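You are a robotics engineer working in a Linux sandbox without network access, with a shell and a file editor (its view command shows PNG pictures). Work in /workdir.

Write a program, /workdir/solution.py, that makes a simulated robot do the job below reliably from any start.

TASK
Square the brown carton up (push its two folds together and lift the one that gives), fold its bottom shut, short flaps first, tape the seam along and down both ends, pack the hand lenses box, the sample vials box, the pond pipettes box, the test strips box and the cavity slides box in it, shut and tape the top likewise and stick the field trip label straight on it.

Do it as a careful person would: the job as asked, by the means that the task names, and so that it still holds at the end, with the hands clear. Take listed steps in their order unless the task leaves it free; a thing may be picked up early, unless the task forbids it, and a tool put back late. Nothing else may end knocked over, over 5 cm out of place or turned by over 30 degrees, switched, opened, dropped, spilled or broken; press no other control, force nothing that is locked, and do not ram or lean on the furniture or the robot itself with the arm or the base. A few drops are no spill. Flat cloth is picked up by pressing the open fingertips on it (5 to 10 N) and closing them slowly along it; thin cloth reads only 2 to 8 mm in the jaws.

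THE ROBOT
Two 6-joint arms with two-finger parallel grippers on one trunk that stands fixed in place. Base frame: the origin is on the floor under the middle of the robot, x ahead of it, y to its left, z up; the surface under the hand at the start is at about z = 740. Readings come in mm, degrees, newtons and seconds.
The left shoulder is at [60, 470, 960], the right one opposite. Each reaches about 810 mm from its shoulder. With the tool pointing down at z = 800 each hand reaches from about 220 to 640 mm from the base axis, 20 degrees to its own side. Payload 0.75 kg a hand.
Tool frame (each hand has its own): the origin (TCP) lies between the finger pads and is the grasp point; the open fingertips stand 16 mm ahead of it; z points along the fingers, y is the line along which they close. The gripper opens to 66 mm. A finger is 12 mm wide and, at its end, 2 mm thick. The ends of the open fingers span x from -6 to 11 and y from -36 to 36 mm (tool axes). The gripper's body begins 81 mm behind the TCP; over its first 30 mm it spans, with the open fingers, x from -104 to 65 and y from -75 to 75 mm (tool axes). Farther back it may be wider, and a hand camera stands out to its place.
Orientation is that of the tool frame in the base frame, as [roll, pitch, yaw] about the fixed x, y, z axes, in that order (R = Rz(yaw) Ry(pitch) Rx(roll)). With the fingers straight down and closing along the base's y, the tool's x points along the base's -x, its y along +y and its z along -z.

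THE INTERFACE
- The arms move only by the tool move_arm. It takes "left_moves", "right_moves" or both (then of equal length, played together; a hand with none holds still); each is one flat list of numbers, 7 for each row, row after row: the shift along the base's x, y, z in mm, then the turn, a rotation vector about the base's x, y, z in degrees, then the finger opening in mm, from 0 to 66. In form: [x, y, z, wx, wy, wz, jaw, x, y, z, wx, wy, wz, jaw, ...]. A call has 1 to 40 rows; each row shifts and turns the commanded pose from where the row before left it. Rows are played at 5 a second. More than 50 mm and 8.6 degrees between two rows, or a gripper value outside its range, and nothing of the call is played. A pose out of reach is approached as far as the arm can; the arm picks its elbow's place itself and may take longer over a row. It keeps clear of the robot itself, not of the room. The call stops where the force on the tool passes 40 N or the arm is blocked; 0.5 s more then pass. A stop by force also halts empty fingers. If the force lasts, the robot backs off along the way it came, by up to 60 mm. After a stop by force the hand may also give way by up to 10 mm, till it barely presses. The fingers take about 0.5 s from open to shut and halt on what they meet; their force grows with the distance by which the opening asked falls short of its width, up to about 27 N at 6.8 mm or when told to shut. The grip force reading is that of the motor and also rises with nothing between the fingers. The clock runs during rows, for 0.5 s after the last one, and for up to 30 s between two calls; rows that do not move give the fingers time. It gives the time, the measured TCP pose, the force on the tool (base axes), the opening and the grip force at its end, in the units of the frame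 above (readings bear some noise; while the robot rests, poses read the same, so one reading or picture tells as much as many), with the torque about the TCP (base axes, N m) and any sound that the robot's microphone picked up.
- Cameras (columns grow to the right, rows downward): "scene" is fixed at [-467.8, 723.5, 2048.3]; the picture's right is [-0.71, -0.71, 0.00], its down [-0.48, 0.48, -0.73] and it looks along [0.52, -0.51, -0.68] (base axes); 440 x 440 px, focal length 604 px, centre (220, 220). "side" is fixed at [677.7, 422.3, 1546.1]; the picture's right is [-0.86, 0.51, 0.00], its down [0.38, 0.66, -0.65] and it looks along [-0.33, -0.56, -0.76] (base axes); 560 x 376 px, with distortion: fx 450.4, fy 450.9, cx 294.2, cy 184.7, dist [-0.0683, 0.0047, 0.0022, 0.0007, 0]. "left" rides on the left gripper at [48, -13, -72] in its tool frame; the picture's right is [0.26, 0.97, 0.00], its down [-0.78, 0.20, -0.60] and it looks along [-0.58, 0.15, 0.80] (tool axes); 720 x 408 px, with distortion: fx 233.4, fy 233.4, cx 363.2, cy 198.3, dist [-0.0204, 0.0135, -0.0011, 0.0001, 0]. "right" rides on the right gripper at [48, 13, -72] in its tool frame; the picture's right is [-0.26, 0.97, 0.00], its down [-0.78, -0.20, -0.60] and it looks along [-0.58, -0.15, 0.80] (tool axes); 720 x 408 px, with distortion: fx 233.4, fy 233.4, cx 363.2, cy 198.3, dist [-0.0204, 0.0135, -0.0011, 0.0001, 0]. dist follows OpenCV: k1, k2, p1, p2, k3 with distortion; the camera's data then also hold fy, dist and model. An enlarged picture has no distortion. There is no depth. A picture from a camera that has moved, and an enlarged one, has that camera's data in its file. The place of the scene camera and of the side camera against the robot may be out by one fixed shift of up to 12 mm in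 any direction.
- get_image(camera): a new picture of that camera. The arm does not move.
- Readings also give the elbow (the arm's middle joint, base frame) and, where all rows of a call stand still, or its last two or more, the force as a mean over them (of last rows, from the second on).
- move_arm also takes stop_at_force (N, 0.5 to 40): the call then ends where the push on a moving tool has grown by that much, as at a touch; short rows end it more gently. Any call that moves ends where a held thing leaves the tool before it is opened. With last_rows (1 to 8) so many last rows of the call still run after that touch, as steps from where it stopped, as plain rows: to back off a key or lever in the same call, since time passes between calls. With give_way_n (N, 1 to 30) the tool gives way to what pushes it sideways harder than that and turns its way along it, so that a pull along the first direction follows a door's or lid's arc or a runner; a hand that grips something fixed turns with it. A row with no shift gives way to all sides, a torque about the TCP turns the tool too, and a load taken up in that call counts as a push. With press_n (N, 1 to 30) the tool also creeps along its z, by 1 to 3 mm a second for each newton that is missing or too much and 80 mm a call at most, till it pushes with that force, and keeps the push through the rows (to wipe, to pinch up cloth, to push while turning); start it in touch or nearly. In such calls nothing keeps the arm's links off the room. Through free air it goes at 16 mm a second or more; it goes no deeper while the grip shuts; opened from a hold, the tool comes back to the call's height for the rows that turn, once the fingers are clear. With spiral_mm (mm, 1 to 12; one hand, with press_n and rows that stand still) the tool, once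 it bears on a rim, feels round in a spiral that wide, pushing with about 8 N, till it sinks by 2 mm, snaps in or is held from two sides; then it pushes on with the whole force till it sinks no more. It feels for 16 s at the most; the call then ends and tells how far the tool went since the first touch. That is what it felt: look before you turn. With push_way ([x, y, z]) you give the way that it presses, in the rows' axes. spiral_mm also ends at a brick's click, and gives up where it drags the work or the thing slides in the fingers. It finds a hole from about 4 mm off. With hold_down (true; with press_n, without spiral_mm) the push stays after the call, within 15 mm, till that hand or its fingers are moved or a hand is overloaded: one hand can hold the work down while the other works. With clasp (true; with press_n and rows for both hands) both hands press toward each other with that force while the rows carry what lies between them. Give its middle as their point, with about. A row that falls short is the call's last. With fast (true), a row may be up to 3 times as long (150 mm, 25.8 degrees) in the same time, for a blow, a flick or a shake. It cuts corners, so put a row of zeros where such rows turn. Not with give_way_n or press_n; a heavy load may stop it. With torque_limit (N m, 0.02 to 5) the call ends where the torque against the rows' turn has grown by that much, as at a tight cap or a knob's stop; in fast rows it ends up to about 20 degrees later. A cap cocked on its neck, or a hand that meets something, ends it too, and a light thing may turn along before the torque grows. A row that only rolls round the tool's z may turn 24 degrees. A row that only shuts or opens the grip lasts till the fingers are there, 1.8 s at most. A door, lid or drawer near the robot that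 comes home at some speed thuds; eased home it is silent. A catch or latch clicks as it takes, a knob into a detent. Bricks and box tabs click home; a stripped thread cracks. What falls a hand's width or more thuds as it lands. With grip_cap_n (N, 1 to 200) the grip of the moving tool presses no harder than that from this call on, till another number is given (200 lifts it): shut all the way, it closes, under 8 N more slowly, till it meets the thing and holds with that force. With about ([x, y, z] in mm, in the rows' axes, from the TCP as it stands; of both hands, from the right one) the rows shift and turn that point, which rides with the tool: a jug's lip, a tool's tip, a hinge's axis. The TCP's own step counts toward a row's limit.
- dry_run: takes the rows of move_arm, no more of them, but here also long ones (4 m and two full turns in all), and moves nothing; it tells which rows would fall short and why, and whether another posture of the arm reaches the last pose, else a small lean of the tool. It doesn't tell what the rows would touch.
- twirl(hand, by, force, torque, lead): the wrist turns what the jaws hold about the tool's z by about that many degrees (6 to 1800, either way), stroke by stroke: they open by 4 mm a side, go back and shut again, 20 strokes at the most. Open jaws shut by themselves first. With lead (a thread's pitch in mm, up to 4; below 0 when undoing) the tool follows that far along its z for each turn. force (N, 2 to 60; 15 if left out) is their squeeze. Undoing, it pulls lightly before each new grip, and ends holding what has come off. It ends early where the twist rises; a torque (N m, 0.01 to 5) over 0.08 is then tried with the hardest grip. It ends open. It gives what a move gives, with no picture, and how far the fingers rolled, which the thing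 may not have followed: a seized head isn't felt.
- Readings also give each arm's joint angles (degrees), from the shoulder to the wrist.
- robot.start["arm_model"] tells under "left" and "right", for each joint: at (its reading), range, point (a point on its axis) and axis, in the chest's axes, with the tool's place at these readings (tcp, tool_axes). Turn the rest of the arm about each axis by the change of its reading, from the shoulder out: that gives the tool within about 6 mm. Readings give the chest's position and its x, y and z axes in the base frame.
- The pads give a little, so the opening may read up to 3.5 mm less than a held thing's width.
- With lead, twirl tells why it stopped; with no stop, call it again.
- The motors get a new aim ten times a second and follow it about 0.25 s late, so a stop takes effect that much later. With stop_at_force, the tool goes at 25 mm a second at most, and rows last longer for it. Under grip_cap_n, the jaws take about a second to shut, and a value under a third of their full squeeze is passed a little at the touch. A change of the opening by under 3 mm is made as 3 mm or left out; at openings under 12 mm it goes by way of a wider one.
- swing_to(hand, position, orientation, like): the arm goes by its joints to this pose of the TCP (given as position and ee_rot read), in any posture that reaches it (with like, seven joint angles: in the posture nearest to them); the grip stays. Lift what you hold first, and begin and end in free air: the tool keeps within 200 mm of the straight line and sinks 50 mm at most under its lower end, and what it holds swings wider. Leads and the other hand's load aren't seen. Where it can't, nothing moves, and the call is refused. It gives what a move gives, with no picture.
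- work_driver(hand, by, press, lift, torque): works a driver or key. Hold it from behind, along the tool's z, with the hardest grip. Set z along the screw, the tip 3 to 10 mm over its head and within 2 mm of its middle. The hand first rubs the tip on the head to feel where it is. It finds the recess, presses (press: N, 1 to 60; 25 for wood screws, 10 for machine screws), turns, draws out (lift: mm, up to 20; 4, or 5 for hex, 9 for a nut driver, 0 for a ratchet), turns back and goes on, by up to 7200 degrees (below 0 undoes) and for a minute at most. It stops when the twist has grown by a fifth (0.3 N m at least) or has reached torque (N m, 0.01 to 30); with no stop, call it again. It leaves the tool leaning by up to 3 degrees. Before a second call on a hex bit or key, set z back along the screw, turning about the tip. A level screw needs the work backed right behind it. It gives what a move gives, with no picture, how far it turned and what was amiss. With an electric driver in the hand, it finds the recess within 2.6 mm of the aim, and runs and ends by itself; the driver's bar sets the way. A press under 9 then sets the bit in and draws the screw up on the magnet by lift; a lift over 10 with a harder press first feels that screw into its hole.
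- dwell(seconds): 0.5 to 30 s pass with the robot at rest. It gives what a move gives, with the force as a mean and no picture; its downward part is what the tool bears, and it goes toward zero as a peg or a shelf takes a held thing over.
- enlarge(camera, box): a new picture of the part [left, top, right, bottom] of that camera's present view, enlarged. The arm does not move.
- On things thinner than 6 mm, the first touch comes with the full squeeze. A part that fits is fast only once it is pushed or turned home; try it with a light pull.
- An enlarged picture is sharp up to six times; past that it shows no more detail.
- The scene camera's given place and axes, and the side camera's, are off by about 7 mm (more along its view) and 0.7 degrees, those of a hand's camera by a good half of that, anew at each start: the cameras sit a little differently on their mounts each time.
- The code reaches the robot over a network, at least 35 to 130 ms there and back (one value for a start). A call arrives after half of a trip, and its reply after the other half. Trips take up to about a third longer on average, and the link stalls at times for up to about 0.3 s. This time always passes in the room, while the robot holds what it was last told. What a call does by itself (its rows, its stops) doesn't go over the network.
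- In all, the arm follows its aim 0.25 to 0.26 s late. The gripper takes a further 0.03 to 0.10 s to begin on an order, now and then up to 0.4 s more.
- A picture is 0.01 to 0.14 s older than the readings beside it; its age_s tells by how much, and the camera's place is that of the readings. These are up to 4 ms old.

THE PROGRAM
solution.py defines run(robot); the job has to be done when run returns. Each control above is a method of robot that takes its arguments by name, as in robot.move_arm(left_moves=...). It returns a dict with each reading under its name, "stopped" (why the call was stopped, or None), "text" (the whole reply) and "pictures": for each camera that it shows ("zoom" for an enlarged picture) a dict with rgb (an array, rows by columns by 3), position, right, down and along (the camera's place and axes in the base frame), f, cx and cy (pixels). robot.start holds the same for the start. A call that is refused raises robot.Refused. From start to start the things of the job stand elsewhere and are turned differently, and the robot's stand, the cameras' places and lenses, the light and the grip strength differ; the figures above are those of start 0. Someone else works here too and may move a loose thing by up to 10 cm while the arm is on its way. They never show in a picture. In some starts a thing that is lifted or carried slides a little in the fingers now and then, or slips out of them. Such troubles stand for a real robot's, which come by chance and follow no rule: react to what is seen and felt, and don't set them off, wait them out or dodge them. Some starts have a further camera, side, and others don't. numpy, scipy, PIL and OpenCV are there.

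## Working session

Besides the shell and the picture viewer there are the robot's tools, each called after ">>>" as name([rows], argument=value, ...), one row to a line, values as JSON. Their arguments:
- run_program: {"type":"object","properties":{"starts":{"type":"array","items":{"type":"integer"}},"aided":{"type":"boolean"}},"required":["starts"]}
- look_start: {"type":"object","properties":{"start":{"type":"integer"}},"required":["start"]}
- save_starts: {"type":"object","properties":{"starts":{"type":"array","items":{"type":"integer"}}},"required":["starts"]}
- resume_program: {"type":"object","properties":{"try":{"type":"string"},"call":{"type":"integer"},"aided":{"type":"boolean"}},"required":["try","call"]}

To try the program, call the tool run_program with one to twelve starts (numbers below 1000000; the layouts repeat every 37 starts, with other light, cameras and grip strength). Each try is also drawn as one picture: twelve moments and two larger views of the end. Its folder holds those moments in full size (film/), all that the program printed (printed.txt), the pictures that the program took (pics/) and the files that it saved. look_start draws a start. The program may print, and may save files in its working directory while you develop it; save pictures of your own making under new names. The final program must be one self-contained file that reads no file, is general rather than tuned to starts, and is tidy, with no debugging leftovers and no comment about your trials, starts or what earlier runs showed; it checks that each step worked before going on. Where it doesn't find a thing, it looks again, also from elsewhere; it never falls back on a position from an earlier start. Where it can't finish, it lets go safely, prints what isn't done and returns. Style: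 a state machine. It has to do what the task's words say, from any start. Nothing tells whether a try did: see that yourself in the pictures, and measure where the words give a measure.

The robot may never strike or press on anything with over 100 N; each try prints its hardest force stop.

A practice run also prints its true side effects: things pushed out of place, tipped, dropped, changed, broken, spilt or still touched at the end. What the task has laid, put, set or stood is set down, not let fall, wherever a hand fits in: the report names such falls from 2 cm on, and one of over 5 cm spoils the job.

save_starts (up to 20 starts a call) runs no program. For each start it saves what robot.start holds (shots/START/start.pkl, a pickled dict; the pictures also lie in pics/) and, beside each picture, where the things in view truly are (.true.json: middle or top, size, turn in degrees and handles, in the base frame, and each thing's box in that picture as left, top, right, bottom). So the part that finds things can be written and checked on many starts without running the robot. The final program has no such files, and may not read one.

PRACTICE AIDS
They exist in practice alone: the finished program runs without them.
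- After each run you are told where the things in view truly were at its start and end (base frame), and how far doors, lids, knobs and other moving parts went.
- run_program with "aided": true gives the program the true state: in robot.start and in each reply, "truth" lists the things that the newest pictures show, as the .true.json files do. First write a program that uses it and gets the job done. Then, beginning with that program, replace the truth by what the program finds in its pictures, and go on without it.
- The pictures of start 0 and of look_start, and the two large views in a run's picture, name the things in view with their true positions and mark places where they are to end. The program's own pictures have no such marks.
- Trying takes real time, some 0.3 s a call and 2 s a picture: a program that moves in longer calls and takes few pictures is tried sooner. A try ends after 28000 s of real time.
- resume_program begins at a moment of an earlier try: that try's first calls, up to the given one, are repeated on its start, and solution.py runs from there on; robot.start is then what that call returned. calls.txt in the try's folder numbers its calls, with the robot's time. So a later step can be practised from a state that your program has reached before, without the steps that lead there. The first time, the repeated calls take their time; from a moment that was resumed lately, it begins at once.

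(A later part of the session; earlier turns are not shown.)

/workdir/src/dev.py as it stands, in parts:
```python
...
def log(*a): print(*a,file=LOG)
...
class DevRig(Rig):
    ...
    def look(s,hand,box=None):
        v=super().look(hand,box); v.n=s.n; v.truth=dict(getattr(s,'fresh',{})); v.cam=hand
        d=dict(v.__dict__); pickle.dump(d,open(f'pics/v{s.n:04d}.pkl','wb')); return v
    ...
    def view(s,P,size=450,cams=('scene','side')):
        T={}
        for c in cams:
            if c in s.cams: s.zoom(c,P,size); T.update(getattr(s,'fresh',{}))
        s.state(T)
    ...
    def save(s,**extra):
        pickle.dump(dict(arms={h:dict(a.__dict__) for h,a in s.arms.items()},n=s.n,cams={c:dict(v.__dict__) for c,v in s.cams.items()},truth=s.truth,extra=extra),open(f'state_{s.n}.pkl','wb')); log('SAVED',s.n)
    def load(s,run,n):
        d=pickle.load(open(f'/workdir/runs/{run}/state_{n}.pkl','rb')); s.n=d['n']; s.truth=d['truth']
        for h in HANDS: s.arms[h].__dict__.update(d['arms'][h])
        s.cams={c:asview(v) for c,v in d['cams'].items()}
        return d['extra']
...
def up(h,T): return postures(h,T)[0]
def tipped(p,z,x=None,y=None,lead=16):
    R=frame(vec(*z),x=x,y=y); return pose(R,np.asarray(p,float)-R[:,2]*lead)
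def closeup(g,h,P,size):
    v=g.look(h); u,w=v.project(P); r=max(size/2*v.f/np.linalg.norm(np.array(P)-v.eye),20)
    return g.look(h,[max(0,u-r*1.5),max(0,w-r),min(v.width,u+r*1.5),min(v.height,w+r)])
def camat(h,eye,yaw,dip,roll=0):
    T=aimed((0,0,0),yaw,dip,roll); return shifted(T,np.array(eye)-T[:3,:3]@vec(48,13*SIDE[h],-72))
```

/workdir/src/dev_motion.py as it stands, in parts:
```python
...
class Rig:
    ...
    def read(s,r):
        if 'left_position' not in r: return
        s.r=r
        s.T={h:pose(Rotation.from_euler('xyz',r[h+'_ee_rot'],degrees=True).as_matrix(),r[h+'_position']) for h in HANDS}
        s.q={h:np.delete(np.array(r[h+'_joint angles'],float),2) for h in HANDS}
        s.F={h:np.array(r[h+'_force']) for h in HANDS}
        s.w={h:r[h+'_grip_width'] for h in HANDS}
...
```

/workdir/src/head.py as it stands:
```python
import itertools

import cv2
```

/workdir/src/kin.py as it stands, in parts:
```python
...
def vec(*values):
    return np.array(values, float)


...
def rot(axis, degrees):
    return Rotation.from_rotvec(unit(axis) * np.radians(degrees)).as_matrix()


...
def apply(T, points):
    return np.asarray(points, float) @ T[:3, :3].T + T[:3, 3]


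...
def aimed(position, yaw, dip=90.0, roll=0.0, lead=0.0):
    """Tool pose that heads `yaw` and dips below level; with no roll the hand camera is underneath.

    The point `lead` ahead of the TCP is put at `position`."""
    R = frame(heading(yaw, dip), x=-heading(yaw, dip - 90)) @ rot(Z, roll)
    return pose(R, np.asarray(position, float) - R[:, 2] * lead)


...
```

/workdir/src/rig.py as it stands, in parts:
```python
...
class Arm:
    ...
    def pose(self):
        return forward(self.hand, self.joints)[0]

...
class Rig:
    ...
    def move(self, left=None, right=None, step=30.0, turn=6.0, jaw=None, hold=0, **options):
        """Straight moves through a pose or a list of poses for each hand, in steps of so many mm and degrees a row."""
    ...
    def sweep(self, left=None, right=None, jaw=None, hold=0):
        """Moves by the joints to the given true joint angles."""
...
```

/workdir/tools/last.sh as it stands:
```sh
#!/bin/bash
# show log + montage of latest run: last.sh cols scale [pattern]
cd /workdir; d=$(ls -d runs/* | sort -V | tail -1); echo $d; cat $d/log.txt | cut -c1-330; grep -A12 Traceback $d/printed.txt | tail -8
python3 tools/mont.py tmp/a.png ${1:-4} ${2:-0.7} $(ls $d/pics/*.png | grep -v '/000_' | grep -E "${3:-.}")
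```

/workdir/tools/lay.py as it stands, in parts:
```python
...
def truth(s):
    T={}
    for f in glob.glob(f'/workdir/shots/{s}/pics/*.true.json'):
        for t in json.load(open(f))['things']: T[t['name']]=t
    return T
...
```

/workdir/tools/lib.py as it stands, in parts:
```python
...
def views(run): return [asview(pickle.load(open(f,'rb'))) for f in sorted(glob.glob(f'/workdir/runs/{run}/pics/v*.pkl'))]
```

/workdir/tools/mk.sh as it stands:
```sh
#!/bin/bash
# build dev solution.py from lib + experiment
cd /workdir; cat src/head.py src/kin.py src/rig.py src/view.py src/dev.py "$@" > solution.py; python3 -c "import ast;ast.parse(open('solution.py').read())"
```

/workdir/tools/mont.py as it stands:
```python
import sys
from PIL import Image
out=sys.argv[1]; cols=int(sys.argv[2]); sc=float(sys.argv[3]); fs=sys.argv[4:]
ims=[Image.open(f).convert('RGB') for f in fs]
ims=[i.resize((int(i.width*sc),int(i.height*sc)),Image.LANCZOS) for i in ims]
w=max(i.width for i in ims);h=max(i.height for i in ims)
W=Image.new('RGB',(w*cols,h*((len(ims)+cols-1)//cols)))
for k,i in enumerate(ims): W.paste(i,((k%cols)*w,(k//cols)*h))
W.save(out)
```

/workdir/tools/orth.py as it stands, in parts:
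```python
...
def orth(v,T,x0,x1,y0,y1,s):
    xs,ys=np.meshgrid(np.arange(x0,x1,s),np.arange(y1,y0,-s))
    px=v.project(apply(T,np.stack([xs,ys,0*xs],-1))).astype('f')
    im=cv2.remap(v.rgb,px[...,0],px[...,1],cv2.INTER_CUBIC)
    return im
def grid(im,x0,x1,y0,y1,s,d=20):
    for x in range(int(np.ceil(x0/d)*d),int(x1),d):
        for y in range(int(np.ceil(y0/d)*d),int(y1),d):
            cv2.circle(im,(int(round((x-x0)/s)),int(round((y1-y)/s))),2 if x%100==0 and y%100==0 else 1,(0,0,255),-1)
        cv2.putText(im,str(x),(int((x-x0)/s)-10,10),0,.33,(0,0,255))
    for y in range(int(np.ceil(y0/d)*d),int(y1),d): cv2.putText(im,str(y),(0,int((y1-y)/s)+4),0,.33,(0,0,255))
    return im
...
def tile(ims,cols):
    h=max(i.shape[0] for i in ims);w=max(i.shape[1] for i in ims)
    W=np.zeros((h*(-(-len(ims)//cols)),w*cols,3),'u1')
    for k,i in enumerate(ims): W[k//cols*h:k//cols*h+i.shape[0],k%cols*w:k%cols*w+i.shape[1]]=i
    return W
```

>>> resume_program(try="011_start8", call=31, aided=true)

```text
start 8: the program crashed; ended at 52 s after 10 calls; force stops 0; side effects: none; picture: runs/022_start8/film.png
truly, at the start (base frame, mm): brown carton middle [390.0, -133.0, 743.0], turned -90.0 degrees; hand lenses box middle [283.0, 62.0, 756.0], turned -134.0 degrees; brown carton inside top [350.0, -133.0, 815.0], turned -90.0 degrees; sample vials box middle [438.0, 75.0, 757.0], turned 179.0 degrees; pond pipettes box middle [421.0, 240.0, 754.0], turned -88.0 degrees; test strips box middle [286.0, 250.0, 753.0], turned -109.0 degrees; cavity slides box middle [590.0, 115.0, 751.0], turned 120.0 degrees; field trip label middle [598.0, -108.0, 815.0], turned -90.0 degrees; brown carton back wall middle [390.0, -273.0, 752.0], turned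 to 178.0 degrees (shut 90.0, open 0.0); brown carton back top flap middle [471.0, -273.0, 752.0], turned to 0.0 degrees (shut 90.0, open 0.0); brown carton front top flap middle [471.0, -133.0, 743.0], turned to 0.0 degrees (shut 90.0, open 0.0); brown carton left wall middle [390.0, -98.0, 750.0], turned to 2.0 degrees (shut 90.0, open 0.0); brown carton back bottom flap middle [309.0, -273.0, 752.0], turned to 0.0 degrees (shut 90.0, open 0.0); brown carton left top flap middle [467.0, -98.0, 750.0], turned to 0.0 degrees (shut 90.0, open 0.0); brown carton front bottom flap middle [309.0, -133.0, 743.0], turned to 0.0 degrees (shut 90.0, open 0.0); brown carton left bottom flap middle [313.0, -98.0, 750.0], turned to 0.0 degrees (shut 90.0, open 0.0)
truly, at the end (base frame, mm): brown carton middle [390.0, -133.0, 743.0], turned -90.0 degrees; hand lenses box middle [283.0, 62.0, 756.0], turned -134.0 degrees; brown carton inside top [350.0, -133.0, 815.0], turned -90.0 degrees; sample vials box middle [438.0, 75.0, 757.0], turned 179.0 degrees; pond pipettes box middle [421.0, 240.0, 754.0], turned -88.0 degrees; test strips box middle [286.0, 250.0, 753.0], turned -109.0 degrees; cavity slides box middle [590.0, 115.0, 751.0], turned 120.0 degrees; field trip label middle [598.0, -108.0, 815.0], turned -90.0 degrees; brown carton left bottom flap middle [313.0, -98.0, 750.0], turned to 0.0 degrees (shut 90.0, open 0.0); brown carton right bottom flap middle [313.0, -308.0, 746.0], turned to -0.0 degrees (shut 90.0, open 0.0); brown carton back bottom flap middle [309.0, -273.0, 752.0], turned to 0.0 degrees (shut 90.0, open 0.0); brown carton left wall middle [390.0, -98.0, 750.0], turned to 2.0 degrees (shut 90.0, open 0.0); brown carton front bottom flap middle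 [309.0, -133.0, 743.0], turned to 0.0 degrees (shut 90.0, open 0.0); brown carton back wall middle [390.0, -273.0, 752.0], turned to 178.0 degrees (shut 90.0, open 0.0); brown carton left top flap middle [467.0, -98.0, 750.0], turned to 0.0 degrees (shut 90.0, open 0.0); red tape gun middle [439.0, -519.0, 769.0], turned 10.0 degrees
truly, parts that move: brown carton back wall turns from 90 (shut) to 0 (open) degrees: 178 at the start, 178 to 178 on the way, 178 at the end; brown carton back top flap turns from 90 (shut) to 0 (open) degrees: 0 at the start, 0 to 0 on the way, 0 at the end; brown carton front top flap turns from 90 (shut) to 0 (open) degrees: 0 at the start, 0 to 0 on the way, 0 at the end; brown carton left wall turns from 90 (shut) to 0 (open) degrees: 2 at the start, 2 to 2 on the way, 2 at the end; brown carton back bottom flap turns from 90 (shut) to 0 (open) degrees: 0 at the start, 0 to 0 on the way, 0 at the end; brown carton left top flap turns from 90 (shut) to 0 (open) degrees: 0 at the start, 0 to 0 on the way, 0 at the end; brown carton front bottom flap turns from 90 (shut) to 0 (open) degrees: 0 at the start, 0 to 0 on the way, 0 at the end; brown carton left bottom flap turns from 90 (shut) to 0 (open) degrees: 0 at the start, 0 to 0 on the way, 0 at the end
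Traceback (most recent call last):
  File "solution.py", line 512, in run
    g.move(left=camat('left',P(-105,-30,225),0,90),right=camat('right',P(35,-70,125),0,90),hold=1)
    ~~~~~~^^^^^^^^^^^^^^^^^^^^^^^^^^^^^^^^^^^^^^^^^^^^^^^^^^^^^^^^^^^^^^^^^^^^^^^^^^^^^^^^^^^^^^^^
  File "solution.py", line 273, in move
    raise Trouble(f"the {hand} arm cannot reach {to[hand][:3, 3].round()}")
<run_path>.Trouble: the left arm cannot reach [408. -15. 893.]
```

```bash
cd /workdir && tools/last.sh 3 0.8 zoom
```

```text
runs/022_start8
  File "solution.py", line 512, in run
    g.move(left=camat('left',P(-105,-30,225),0,90),right=camat('right',P(35,-70,125),0,90),hold=1)
    ~~~~~~^^^^^^^^^^^^^^^^^^^^^^^^^^^^^^^^^^^^^^^^^^^^^^^^^^^^^^^^^^^^^^^^^^^^^^^^^^^^^^^^^^^^^^^^
  File "solution.py", line 273, in move
    raise Trouble(f"the {hand} arm cannot reach {to[hand][:3, 3].round()}")
<run_path>.Trouble: the left arm cannot reach [408. -15. 893.]
```

View /workdir/tmp/a.png

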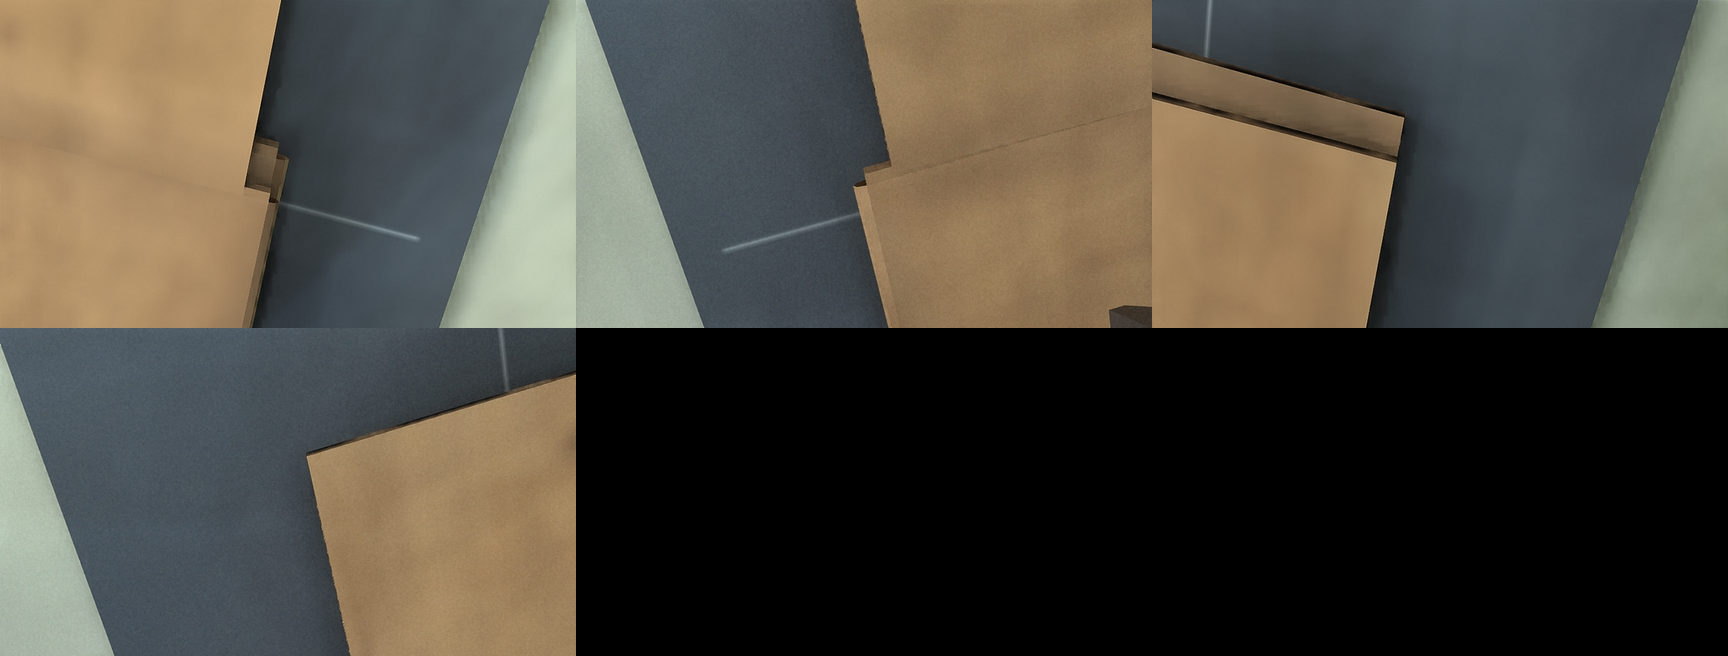

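```bash
cd /workdir && cat > exp/e12.py <<'EOF'
def run(robot):
    g=DevRig(robot); g.load('011_start8',31)
    C=vec(390,-133,740)
    P=lambda u,v,w: C+vec(v,-u,w)
    L=lambda u,v,w: tipped(P(u,v-6,w),(0.15,-0.45,-1),x=vec(-1,0,0))
    R=lambda u,w,dip=72: aimed(P(u,-30,w),90,dip,lead=16)
    g.sweep(left=up('left',L(20,-120,120)),right=up('right',R(262,120)),jaw={'left':0,'right':14})
    g.move(left=L(20,-120,30),right=R(262,25),step=25)
    g.move(left=L(20,-120,12),right=R(262,8),step=5,hold=1)
    g.move(left=L(20,-111,12),step=3,hold=1)
    g.move(left=L(15,-112,-14),step=3,hold=1); g.look('left',[240,100,480,260]);g.view(P(70,0,40),520,('side',))
    g.move(right=R(238,8),step=4,hold=1); g.save()
    def at(a):
        below=min(25,a*0.5); 
        return R(105+142*np.cos(np.radians(a))-10-0.33*below,8+142*np.sin(np.radians(a))-below)
    for a in (6,12,18,24,30,36):
        g.move(right=[at(a-3),at(a)],step=5,hold=1); g.view(P(70,0,40),520,('side',))
    g.look('left')
    g.save()
EOF
tools/mk.sh exp/e12.py
```

```text
(no output)
```

>>> resume_program(try="011_start8", call=31, aided=true)

```text
start 8: the program ran to its end; ended at 70 s after 21 calls; force stops 0; side effects: none; picture: runs/023_start8/film.png
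truly, at the start (base frame, mm): brown carton middle [390.0, -133.0, 743.0], turned -90.0 degrees; hand lenses box middle [283.0, 62.0, 756.0], turned -134.0 degrees; brown carton inside top [350.0, -133.0, 815.0], turned -90.0 degrees; sample vials box middle [438.0, 75.0, 757.0], turned 179.0 degrees; pond pipettes box middle [421.0, 240.0, 754.0], turned -88.0 degrees; test strips box middle [286.0, 250.0, 753.0], turned -109.0 degrees; cavity slides box middle [590.0, 115.0, 751.0], turned 120.0 degrees; field trip label middle [598.0, -108.0, 815.0], turned -90.0 degrees; brown carton back wall middle [390.0, -273.0, 752.0], turned to 178.0 degrees (shut 90.0, open 0.0); brown carton back top flap middle [471.0, -273.0, 752.0], turned to 0.0 degrees (shut 90.0, open 0.0); brown carton front top flap middle [471.0, -133.0, 743.0], turned to 0.0 degrees (shut 90.0, open 0.0); brown carton left wall middle [390.0, -98.0, 750.0], turned to 2.0 degrees (shut 90.0, open 0.0); brown carton back bottom flap middle [309.0, -273.0, 752.0], turned to 0.0 degrees (shut 90.0, open 0.0); brown carton left top flap middle [467.0, -98.0, 750.0], turned to 0.0 degrees (shut 90.0, open 0.0); brown carton front bottom flap middle [309.0, -133.0, 743.0], turned to 0.0 degrees (shut 90.0, open 0.0); brown carton left bottom flap middle [313.0, -98.0, 750.0], turned to 0.0 degrees (shut 90.0, open 0.0)
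truly, at the end (base frame, mm): brown carton middle [397.0, -125.0, 743.0], turned -89.0 degrees; hand lenses box middle [283.0, 62.0, 756.0], turned -134.0 degrees; brown carton inside top [358.0, -126.0, 815.0], turned -89.0 degrees; sample vials box middle [438.0, 75.0, 757.0], turned 179.0 degrees; pond pipettes box middle [421.0, 240.0, 754.0], turned -88.0 degrees; test strips box middle [286.0, 250.0, 753.0], turned -109.0 degrees; cavity slides box middle [590.0, 115.0, 751.0], turned 120.0 degrees; field trip label middle [598.0, -108.0, 815.0], turned -90.0 degrees; brown carton front bottom flap middle [316.0, -127.0, 743.0], turned to -0.1 degrees (shut 90.0, open 0.0); brown carton left bottom flap middle [319.0, -91.0, 749.0], turned to 0.5 degrees (shut 90.0, open 0.0); brown carton right bottom flap middle [323.0, -302.0, 746.0], turned to -0.1 degrees (shut 90.0, open 0.0); brown carton right wall middle [400.0, -301.0, 746.0], turned to 2.0 degrees (shut 90.0, open 0.0); brown carton back bottom flap middle [318.0, -267.0, 752.0], turned to 0.0 degrees (shut 90.0, open 0.0); brown carton back wall middle [400.0, -265.0, 752.0], turned to 178.0 degrees (shut 90.0, open 0.0); brown carton left wall middle [397.0, -90.0, 750.0], turned to 2.0 degrees (shut 90.0, open 0.0); brown carton right top flap middle [478.0, -299.0, 746.0], turned to 0.2 degrees (shut 90.0, open 0.0)
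truly, parts that move: brown carton back wall turns from 90 (shut) to 0 (open) degrees: 178 at the start, 176.1 to 178 on the way, 178 at the end; brown carton back top flap turns from 90 (shut) to 0 (open) degrees: 0 at the start, 0 to 0 on the way, 0 at the end; brown carton front top flap turns from 90 (shut) to 0 (open) degrees: 0 at the start, 0 to 0.1 on the way, 0.1 at the end; brown carton left wall turns from 90 (shut) to 0 (open) degrees: 2 at the start, 2 to 3.9 on the way, 2 at the end; brown carton back bottom flap turns from 90 (shut) to 0 (open) degrees: 0 at the start, 0 to 0 on the way, 0 at the end; brown carton left top flap turns from 90 (shut) to 0 (open) degrees: 0 at the start, 0 to 0 on the way, 0 at the end; brown carton front bottom flap turns from 90 (shut) to 0 (open) degrees: 0 at the start, -2.9 to 0 on the way, -0.1 at the end; brown carton left bottom flap turns from 90 (shut) to 0 (open) degrees: 0 at the start, 0 to 3.3 on the way, 0.5 at the end
```

```bash
cd /workdir && tools/last.sh 3 0.6
```

```text
runs/023_start8
32 t51 l p[ 260.2 -145.3  871.4] e[-1.6  1.2 -3. ] F[-5. 15.  1.] w0.0 r p[ 358.7 -400.2  872.4] e[-1.3 -0.2 -2.8] F[ 2. -0.  2.] w14.0 
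33 t52 l p[ 261.8 -144.   782.3] e[-0.   2.5 -2.2] F[ 2. -3.  3.] w0.0 r p[ 357.5 -400.1  779.4] e[-2.5 -0.1 -0.8] F[ 2. -1.  3.] w14.0 
34 t54 l p[ 261.1 -143.3  761.7] e[-0.8  3.2 -4.7] F[-4. 13.  5.] w0.0 r p[ 355.5 -399.6  760.7] e[-4.5  0.3 -2.5] F[-3. -2.  6.] w13.7 
35 t55 l p[ 270.4 -145.2  764.6] e[-0.4  1.3 -1.9] F[-6. 15.  3.] w0.0 
36 t58 l p[ 272. -150.  758.] e[ 2.1 -8.5 17.5] F[-0. -2. 17.] w0.0 
   TRUTH {'brown carton': ([392.0, -137.0, 743.0], -90.0, 0), 'red tape gun': ([439.0, -519.0, 769.0], 10.0, 0)} Bb=0 Bt=0 Bw=178 Fb=-0 Ft=0 Lb=0 Lw=2
39 t60 r p[ 361.3 -387.9  760.6] e[  1.3 -12.   -2.6] F[ -7. -10.   6.] w13.7 
SAVED 39
40 t62 r p[ 365.5 -385.8  773.4] e[  5.5 -12.7  -1.6] F[  4.  -8. -10.] w13.7 
   TRUTH {'brown carton': ([393.0, -133.0, 754.0], -88.0, 4), 'red tape gun': ([439.0, -519.0, 769.0], 10.0, 0)} Bb=0 Bt=0 Bw=176 Fb=-3 Lb=3 Lw=4 Rt=-0
42 t63 r p[ 361.8 -369.7  787.1] e[1.8 0.2 0.4] F[ 2.  1. -6.] w14.0 
   TRUTH {'brown carton': ([397.0, -125.0, 743.0], -89.0, 0), 'red tape gun': ([439.0, -519.0, 769.0], 10.0, 0)} Bb=0 Bt=0 Bw=178 Fb=-0 Ft=0 Lb=0 Lw=2
44 t65 r p[ 359.6 -365.8  798. ] e[-0.4 -0.8 -0.1] F[ 0. -0. -7.] w14.0 
   TRUTH {'brown carton': ([397.0, -125.0, 743.0], -89.0, 0), 'red tape gun': ([439.0, -519.0, 769.0], 10.0, 0)} Bb=0 Bt=0 Bw=178 Fb=-0 Ft=0 Lb=0 Lw=2
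46 t66 r p[ 359.5 -358.5  807.9] e[-0.5  0.2 -1.1] F[ 0. -0. -7.] w14.0 
   TRUTH {'brown carton': ([397.0, -125.0, 743.0], -89.0, 0), 'red tape gun': ([439.0, -519.0, 769.0], 10.0, 0)} Bb=0 Bt=0 Bw=178 Fb=-0 Ft=0 Lb=0 Lw=2
48 t68 r p[ 359.2 -351.7  817.8] e[-0.8 -0.7 -1.5] F[-0.  0. -7.] w14.0 
   TRUTH {'brown carton': ([397.0, -125.0, 743.0], -89.0, 0), 'red tape gun': ([439.0, -519.0, 769.0], 10.0, 0)} Bb=0 Bt=0 Bw=178 Fb=-0 Ft=0 Lb=0 Lw=2
50 t70 r p[ 359.4 -342.1  827.6] e[-0.6 -0.2 -1.1] F[ 1. -0. -6.] w14.0 
   TRUTH {'brown carton': ([397.0, -125.0, 743.0], -89.0, 0), 'red tape gun': ([439.0, -519.0, 769.0], 10.0, 0)} Bb=0 Bt=0 Bw=178 Fb=-0 Ft=0 Lb=0 Lw=2
SAVED 52
```

View /workdir/tmp/a.png

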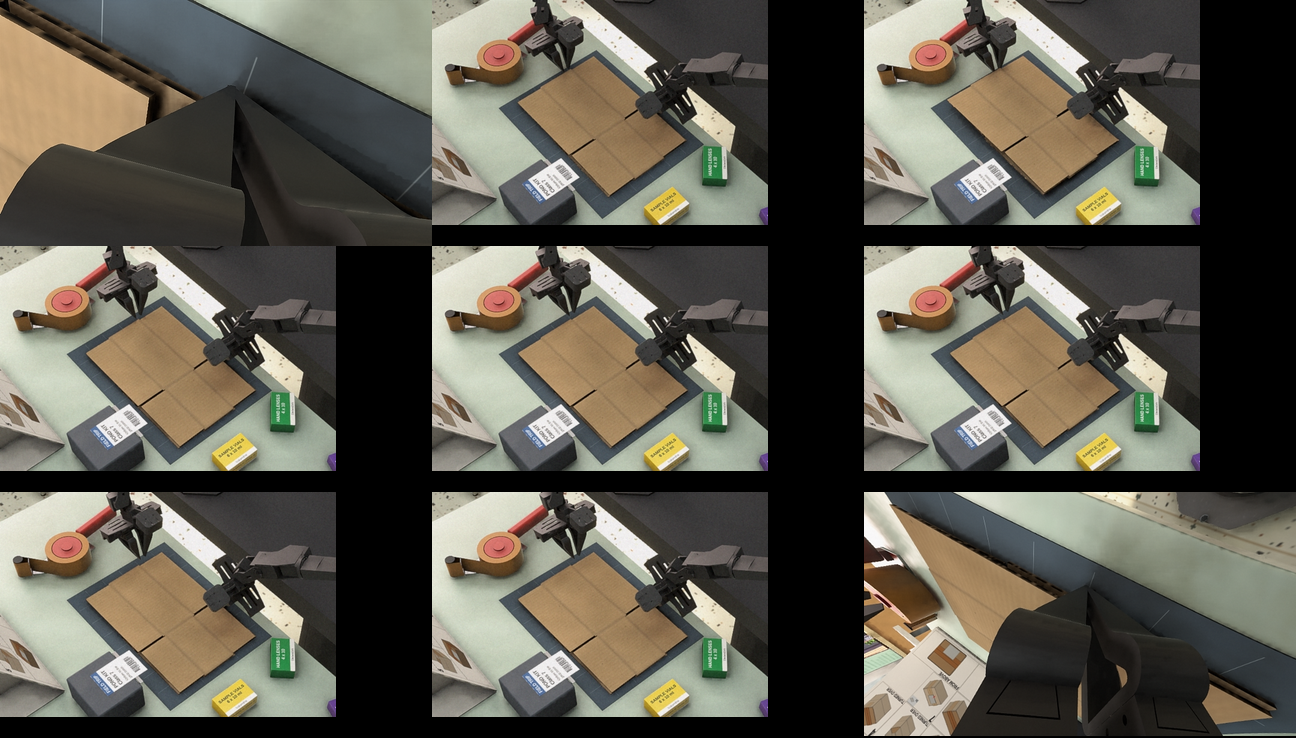

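```bash
cd /workdir && cat tools/orth.py tools/lib.py; cat > exp/e14.py <<'EOF'
def run(robot):
    g=DevRig(robot); g.load('011_start8',31); g.quiet=True
    Pr=vec(400,-130,1000)
    g.sweep(left=up('left',camat('left',vec(400,200,1030),-90,10)),right=up('right',aimed(Pr,0,90)),jaw={'left':66,'right':30},hold=1)
    for yaw,j in ((0,30),(90,30),(90,0)):
        g.move(right=aimed(Pr,yaw,90),jaw={'right':j},hold=3)
        v=closeup(g,'left',Pr+(0,0,40),150); pickle.dump(g.right.pose,open(f'pics/T{v.n}.pk','wb'))
EOF
tools/mk.sh exp/e14.py
```

```text
exec(open('/workdir/tools/lib.py').read())
def orth(v,T,x0,x1,y0,y1,s):
    xs,ys=np.meshgrid(np.arange(x0,x1,s),np.arange(y1,y0,-s))
    px=v.project(apply(T,np.stack([xs,ys,0*xs],-1))).astype('f')
    im=cv2.remap(v.rgb,px[...,0],px[...,1],cv2.INTER_CUBIC)
    return im
def grid(im,x0,x1,y0,y1,s,d=20):
    for x in range(int(np.ceil(x0/d)*d),int(x1),d):
        for y in range(int(np.ceil(y0/d)*d),int(y1),d):
            cv2.circle(im,(int(round((x-x0)/s)),int(round((y1-y)/s))),2 if x%100==0 and y%100==0 else 1,(0,0,255),-1)
        cv2.putText(im,str(x),(int((x-x0)/s)-10,10),0,.33,(0,0,255))
    for y in range(int(np.ceil(y0/d)*d),int(y1),d): cv2.putText(im,str(y),(0,int((y1-y)/s)+4),0,.33,(0,0,255))
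    return im
def save(im,f='/workdir/tmp/a.png'): cv2.imwrite(f,np.ascontiguousarray(im[...,::-1]))
def tile(ims,cols):
    h=max(i.shape[0] for i in ims);w=max(i.shape[1] for i in ims)
    W=np.zeros((h*(-(-len(ims)//cols)),w*cols,3),'u1')
    for k,i in enumerate(ims): W[k//cols*h:k//cols*h+i.shape[0],k%cols*w:k%cols*w+i.shape[1]]=i
    return W
import os,glob
_c=os.getcwd(); os.chdir('/tmp')
for _f in ['head','kin','rig','view','dev']: exec(compile(open(f'/workdir/src/{_f}.py').read(),f'/workdir/src/{_f}.py','exec'))
os.chdir(_c)
def views(run): return [asview(pickle.load(open(f,'rb'))) for f in sorted(glob.glob(f'/workdir/runs/{run}/pics/v*.pkl'))]
```

>>> resume_program(try="011_start8", call=31)

```text
start 8: the program ran to its end; ended at 59 s after 10 calls; force stops 0; side effects: none; picture: runs/024_start8/film.png
truly, at the start (base frame, mm): brown carton middle [390.0, -133.0, 743.0], turned -90.0 degrees; hand lenses box middle [283.0, 62.0, 756.0], turned -134.0 degrees; brown carton inside top [350.0, -133.0, 815.0], turned -90.0 degrees; sample vials box middle [438.0, 75.0, 757.0], turned 179.0 degrees; pond pipettes box middle [421.0, 240.0, 754.0], turned -88.0 degrees; test strips box middle [286.0, 250.0, 753.0], turned -109.0 degrees; cavity slides box middle [590.0, 115.0, 751.0], turned 120.0 degrees; field trip label middle [598.0, -108.0, 815.0], turned -90.0 degrees; brown carton back wall middle [390.0, -273.0, 752.0], turned to 178.0 degrees (shut 90.0, open 0.0); brown carton back top flap middle [471.0, -273.0, 752.0], turned to 0.0 degrees (shut 90.0, open 0.0); brown carton front top flap middle [471.0, -133.0, 743.0], turned to 0.0 degrees (shut 90.0, open 0.0); brown carton left wall middle [390.0, -98.0, 750.0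], turned to 2.0 degrees (shut 90.0, open 0.0); brown carton back bottom flap middle [309.0, -273.0, 752.0], turned to 0.0 degrees (shut 90.0, open 0.0); brown carton left top flap middle [467.0, -98.0, 750.0], turned to 0.0 degrees (shut 90.0, open 0.0); brown carton front bottom flap middle [309.0, -133.0, 743.0], turned to 0.0 degrees (shut 90.0, open 0.0); brown carton left bottom flap middle [313.0, -98.0, 750.0], turned to 0.0 degrees (shut 90.0, open 0.0)
truly, at the end (base frame, mm): hand lenses box middle [283.0, 62.0, 756.0], turned -134.0 degrees; brown carton inside top [350.0, -133.0, 815.0], turned -90.0 degrees; sample vials box middle [438.0, 75.0, 757.0], turned 179.0 degrees; pond pipettes box middle [421.0, 240.0, 754.0], turned -88.0 degrees; test strips box middle [286.0, 250.0, 753.0], turned -109.0 degrees; cavity slides box middle [590.0, 115.0, 751.0], turned 120.0 degrees; field trip label middle [598.0, -108.0, 815.0], turned -90.0 degrees; brown carton left wall middle [390.0, -98.0, 750.0], turned to 2.0 degrees (shut 90.0, open 0.0); brown carton left top flap middle [467.0, -98.0, 750.0], turned to 0.0 degrees (shut 90.0, open 0.0); brown carton front top flap middle [471.0, -133.0, 743.0], turned to 0.0 degrees (shut 90.0, open 0.0); brown carton left bottom flap middle [313.0, -98.0, 750.0], turned to 0.0 degrees (shut 90.0, open 0.0); brown carton front bottom flap middle [309.0, -133.0, 743.0], turned to 0.0 degrees (shut 90.0, open 0.0); brown carton back wall middle [390.0, -273.0, 752.0], turned to 178.0 degrees (shut 90.0, open 0.0); brown carton back top flap middle [471.0, -273.0, 752.0], turned to 0.0 degrees (shut 90.0, open 0.0); brown carton back bottom flap middle [309.0, -273.0, 752.0], turned to 0.0 degrees (shut 90.0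, open 0.0); label feeder middle [631.0, -108.0, 777.0], turned -90.0 degrees
truly, parts that move: brown carton back wall turns from 90 (shut) to 0 (open) degrees: 178 at the start, 178 to 178 on the way, 178 at the end; brown carton back top flap turns from 90 (shut) to 0 (open) degrees: 0 at the start, 0 to 0 on the way, 0 at the end; brown carton front top flap turns from 90 (shut) to 0 (open) degrees: 0 at the start, 0 to 0 on the way, 0 at the end; brown carton left wall turns from 90 (shut) to 0 (open) degrees: 2 at the start, 2 to 2 on the way, 2 at the end; brown carton back bottom flap turns from 90 (shut) to 0 (open) degrees: 0 at the start, 0 to 0 on the way, 0 at the end; brown carton left top flap turns from 90 (shut) to 0 (open) degrees: 0 at the start, 0 to 0 on the way, 0 at the end; brown carton front bottom flap turns from 90 (shut) to 0 (open) degrees: 0 at the start, 0 to 0 on the way, 0 at the end; brown carton left bottom flap turns from 90 (shut) to 0 (open) degrees: 0 at the start, 0 to 0 on the way, 0 at the end
```

```bash
cd /workdir && cat > tmp/f.py <<'EOF'
exec(open('/workdir/tools/orth.py').read())
vs=[v for v in views('024_start8') if os.path.exists(f'/workdir/runs/024_start8/pics/T{v.n}.pk')]
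ims=[]
for k,v in enumerate(vs):
    T=pickle.load(open(f'/workdir/runs/024_start8/pics/T{v.n}.pk','rb'))
    if k==0: M=T@pose(np.column_stack([X,-Z,np.cross(X,-Z)]),(0,15,0))
    else: M=T@pose(np.column_stack([Y,-Z,np.cross(Y,-Z)]),(-6,0,0))
    im=orth(v,M,-70,70,-25,110,0.25); im=np.clip((im/255.)**0.6*255,0,255).astype('u1')
    ims.append(grid(im,-70,70,-25,110,0.25,10))
save(tile(ims,3))
EOF
python3 tmp/f.py
```

```text
(no output)
```

View /workdir/tmp/a.png

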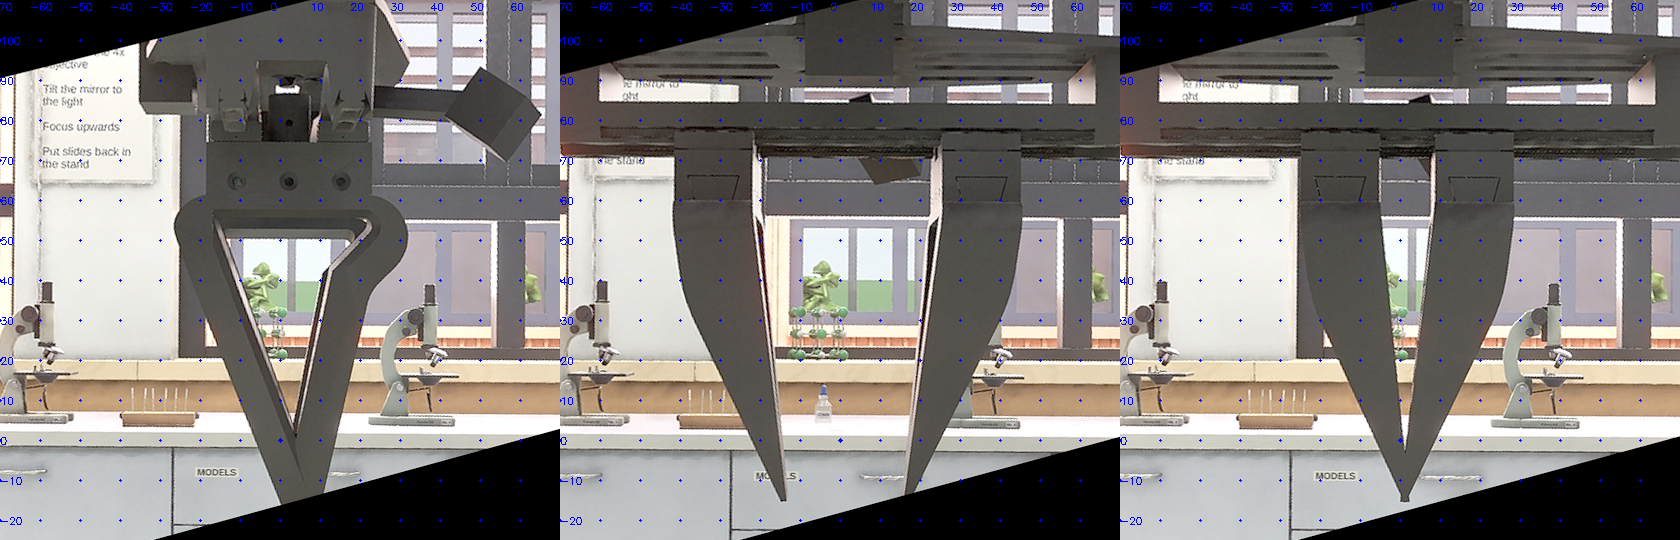

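```bash
cd /workdir
cat >> src/dev.py <<'EOF'
def held(R,point,at): return pose(R,np.asarray(at,float)-R@np.asarray(point,float))
EOF
cat > exp/e15.py <<'EOF'
def run(robot):
    g=DevRig(robot); g.load('011_start8',31); g.quiet=True
    RL=aimed((0,0,0),-90,55,90)[:3,:3]; RR=aimed((0,0,0),90,55,-90)[:3,:3]
    tl=vec(5,-33*np.sign(RL[2,1]),15.5); tr=vec(5,-33*np.sign(RR[2,1]),15.5)
    C=vec(390,-133,740); yaw=-90
    def P(u,v,w): return C+rot(Z,yaw)@vec(u,v,w)
    L=lambda u,w,v=-25: held(RL,tl,P(u,v,w))
    R=lambda u,w,v=-25: held(RR,tr,P(u,v,w))
    tips=lambda: (apply(g.left.pose,tl),apply(g.right.pose,tr))
    g.sweep(left=up('left',L(-115,120)),right=up('right',R(256,120)),jaw={'left':66,'right':66})
    g.move(left=L(-113,20),right=R(254,20),step=25)
    g.move(left=L(-113,-3),right=R(254,-3),step=5,hold=1); log('touch',*tips()); g.save()
    for wl,wr in ((4,10),(2,10),(6,10),(4,7),(4,12),(2,7)):
        g.move(left=L(-112,-2),right=R(253,-2),step=5); 
        g.move(left=L(-112,wl),right=R(253,wr),step=3)
        g.move(left=L(-104,wl),right=R(244,wr),step=3,hold=1); log(wl,wr,'placed',*tips())
        g.move(left=L(-95,wl,-29),right=R(233,wr),step=4,hold=1); log(' pushed',*tips())
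        g.move(right=R(230,wr+18),step=4,hold=1); log(' lifted',*tips(),g.left.force,g.right.force); g.view(P(70,0,40),520,('side',))
        g.move(right=R(244,wr),left=L(-104,wl),step=6); g.move(right=R(256,wr),left=L(-115,wl),step=6,hold=1); g.view(P(70,0,40),520,('side',))
        t=g.truth['brown carton']; C=vec(*t['centre'][:2],740); yaw=t['yaw']
EOF
tools/mk.sh exp/e15.py
```

```text
(no output)
```

>>> resume_program(try="011_start8", call=31, aided=true)

```text
start 8: the program ran to its end; ended at 116 s after 57 calls; force stops 2, the hardest at 44 N; side effects: none; picture: runs/025_start8/film.png
truly, at the start (base frame, mm): brown carton middle [390.0, -133.0, 743.0], turned -90.0 degrees; hand lenses box middle [283.0, 62.0, 756.0], turned -134.0 degrees; brown carton inside top [350.0, -133.0, 815.0], turned -90.0 degrees; sample vials box middle [438.0, 75.0, 757.0], turned 179.0 degrees; pond pipettes box middle [421.0, 240.0, 754.0], turned -88.0 degrees; test strips box middle [286.0, 250.0, 753.0], turned -109.0 degrees; cavity slides box middle [590.0, 115.0, 751.0], turned 120.0 degrees; field trip label middle [598.0, -108.0, 815.0], turned -90.0 degrees; brown carton back wall middle [390.0, -273.0, 752.0], turned to 178.0 degrees (shut 90.0, open 0.0); brown carton back top flap middle [471.0, -273.0, 752.0], turned to 0.0 degrees (shut 90.0, open 0.0); brown carton front top flap middle [471.0, -133.0, 743.0], turned to 0.0 degrees (shut 90.0, open 0.0); brown carton left wall middle [390.0, -98.0, 750.0], turned to 2.0 degrees (shut 90.0, open 0.0); brown carton back bottom flap middle [309.0, -273.0, 752.0], turned to 0.0 degrees (shut 90.0, open 0.0); brown carton left top flap middle [467.0, -98.0, 750.0], turned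 to 0.0 degrees (shut 90.0, open 0.0); brown carton front bottom flap middle [309.0, -133.0, 743.0], turned to 0.0 degrees (shut 90.0, open 0.0); brown carton left bottom flap middle [313.0, -98.0, 750.0], turned to 0.0 degrees (shut 90.0, open 0.0)
truly, at the end (base frame, mm): brown carton middle [394.0, -165.0, 743.0], turned -92.0 degrees; hand lenses box middle [283.0, 62.0, 756.0], turned -134.0 degrees; brown carton inside top [355.0, -163.0, 815.0], turned -92.0 degrees; sample vials box middle [438.0, 75.0, 757.0], turned 179.0 degrees; pond pipettes box middle [421.0, 240.0, 754.0], turned -88.0 degrees; test strips box middle [286.0, 250.0, 753.0], turned -109.0 degrees; cavity slides box middle [590.0, 115.0, 751.0], turned 120.0 degrees; field trip label middle [598.0, -108.0, 815.0], turned -90.0 degrees; brown carton right wall middle [387.0, -340.0, 746.0], turned to 2.0 degrees (shut 90.0, open 0.0); brown carton left wall middle [396.0, -129.0, 750.0], turned to 2.0 degrees (shut 90.0, open 0.0); brown carton right bottom flap middle [309.0, -336.0, 746.0], turned to -0.0 degrees (shut 90.0, open 0.0); brown carton left bottom flap middle [318.0, -126.0, 750.0], turned to 0.0 degrees (shut 90.0, open 0.0); brown carton back wall middle [388.0, -304.0, 752.0], turned to 178.0 degrees (shut 90.0, open 0.0); brown carton back bottom flap middle [307.0, -301.0, 752.0], turned to 0.0 degrees (shut 90.0, open 0.0); brown carton front bottom flap middle [313.0, -161.0, 743.0], turned to 0.0 degrees (shut 90.0, open 0.0); brown carton left top flap middle [473.0, -133.0, 750.0], turned to 0.0 degrees (shut 90.0, open 0.0)
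truly, parts that move: brown carton back wall turns from 90 (shut) to 0 (open) degrees: 178 at the start, 178 to 178 on the way, 178 at the end; brown carton back top flap turns from 90 (shut) to 0 (open) degrees: 0 at the start, 0 to 0 on the way, 0 at the end; brown carton front top flap turns from 90 (shut) to 0 (open) degrees: 0 at the start, 0 to 0 on the way, 0 at the end; brown carton left wall turns from 90 (shut) to 0 (open) degrees: 2 at the start, 2 to 2 on the way, 2 at the end; brown carton back bottom flap turns from 90 (shut) to 0 (open) degrees: 0 at the start, 0 to 0 on the way, 0 at the end; brown carton left top flap turns from 90 (shut) to 0 (open) degrees: 0 at the start, 0 to 0 on the way, 0 at the end; brown carton front bottom flap turns from 90 (shut) to 0 (open) degrees: 0 at the start, 0 to 0 on the way, 0 at the end; brown carton left bottom flap turns from 90 (shut) to 0 (open) degrees: 0 at the start, 0 to 0 on the way, 0 at the end
```

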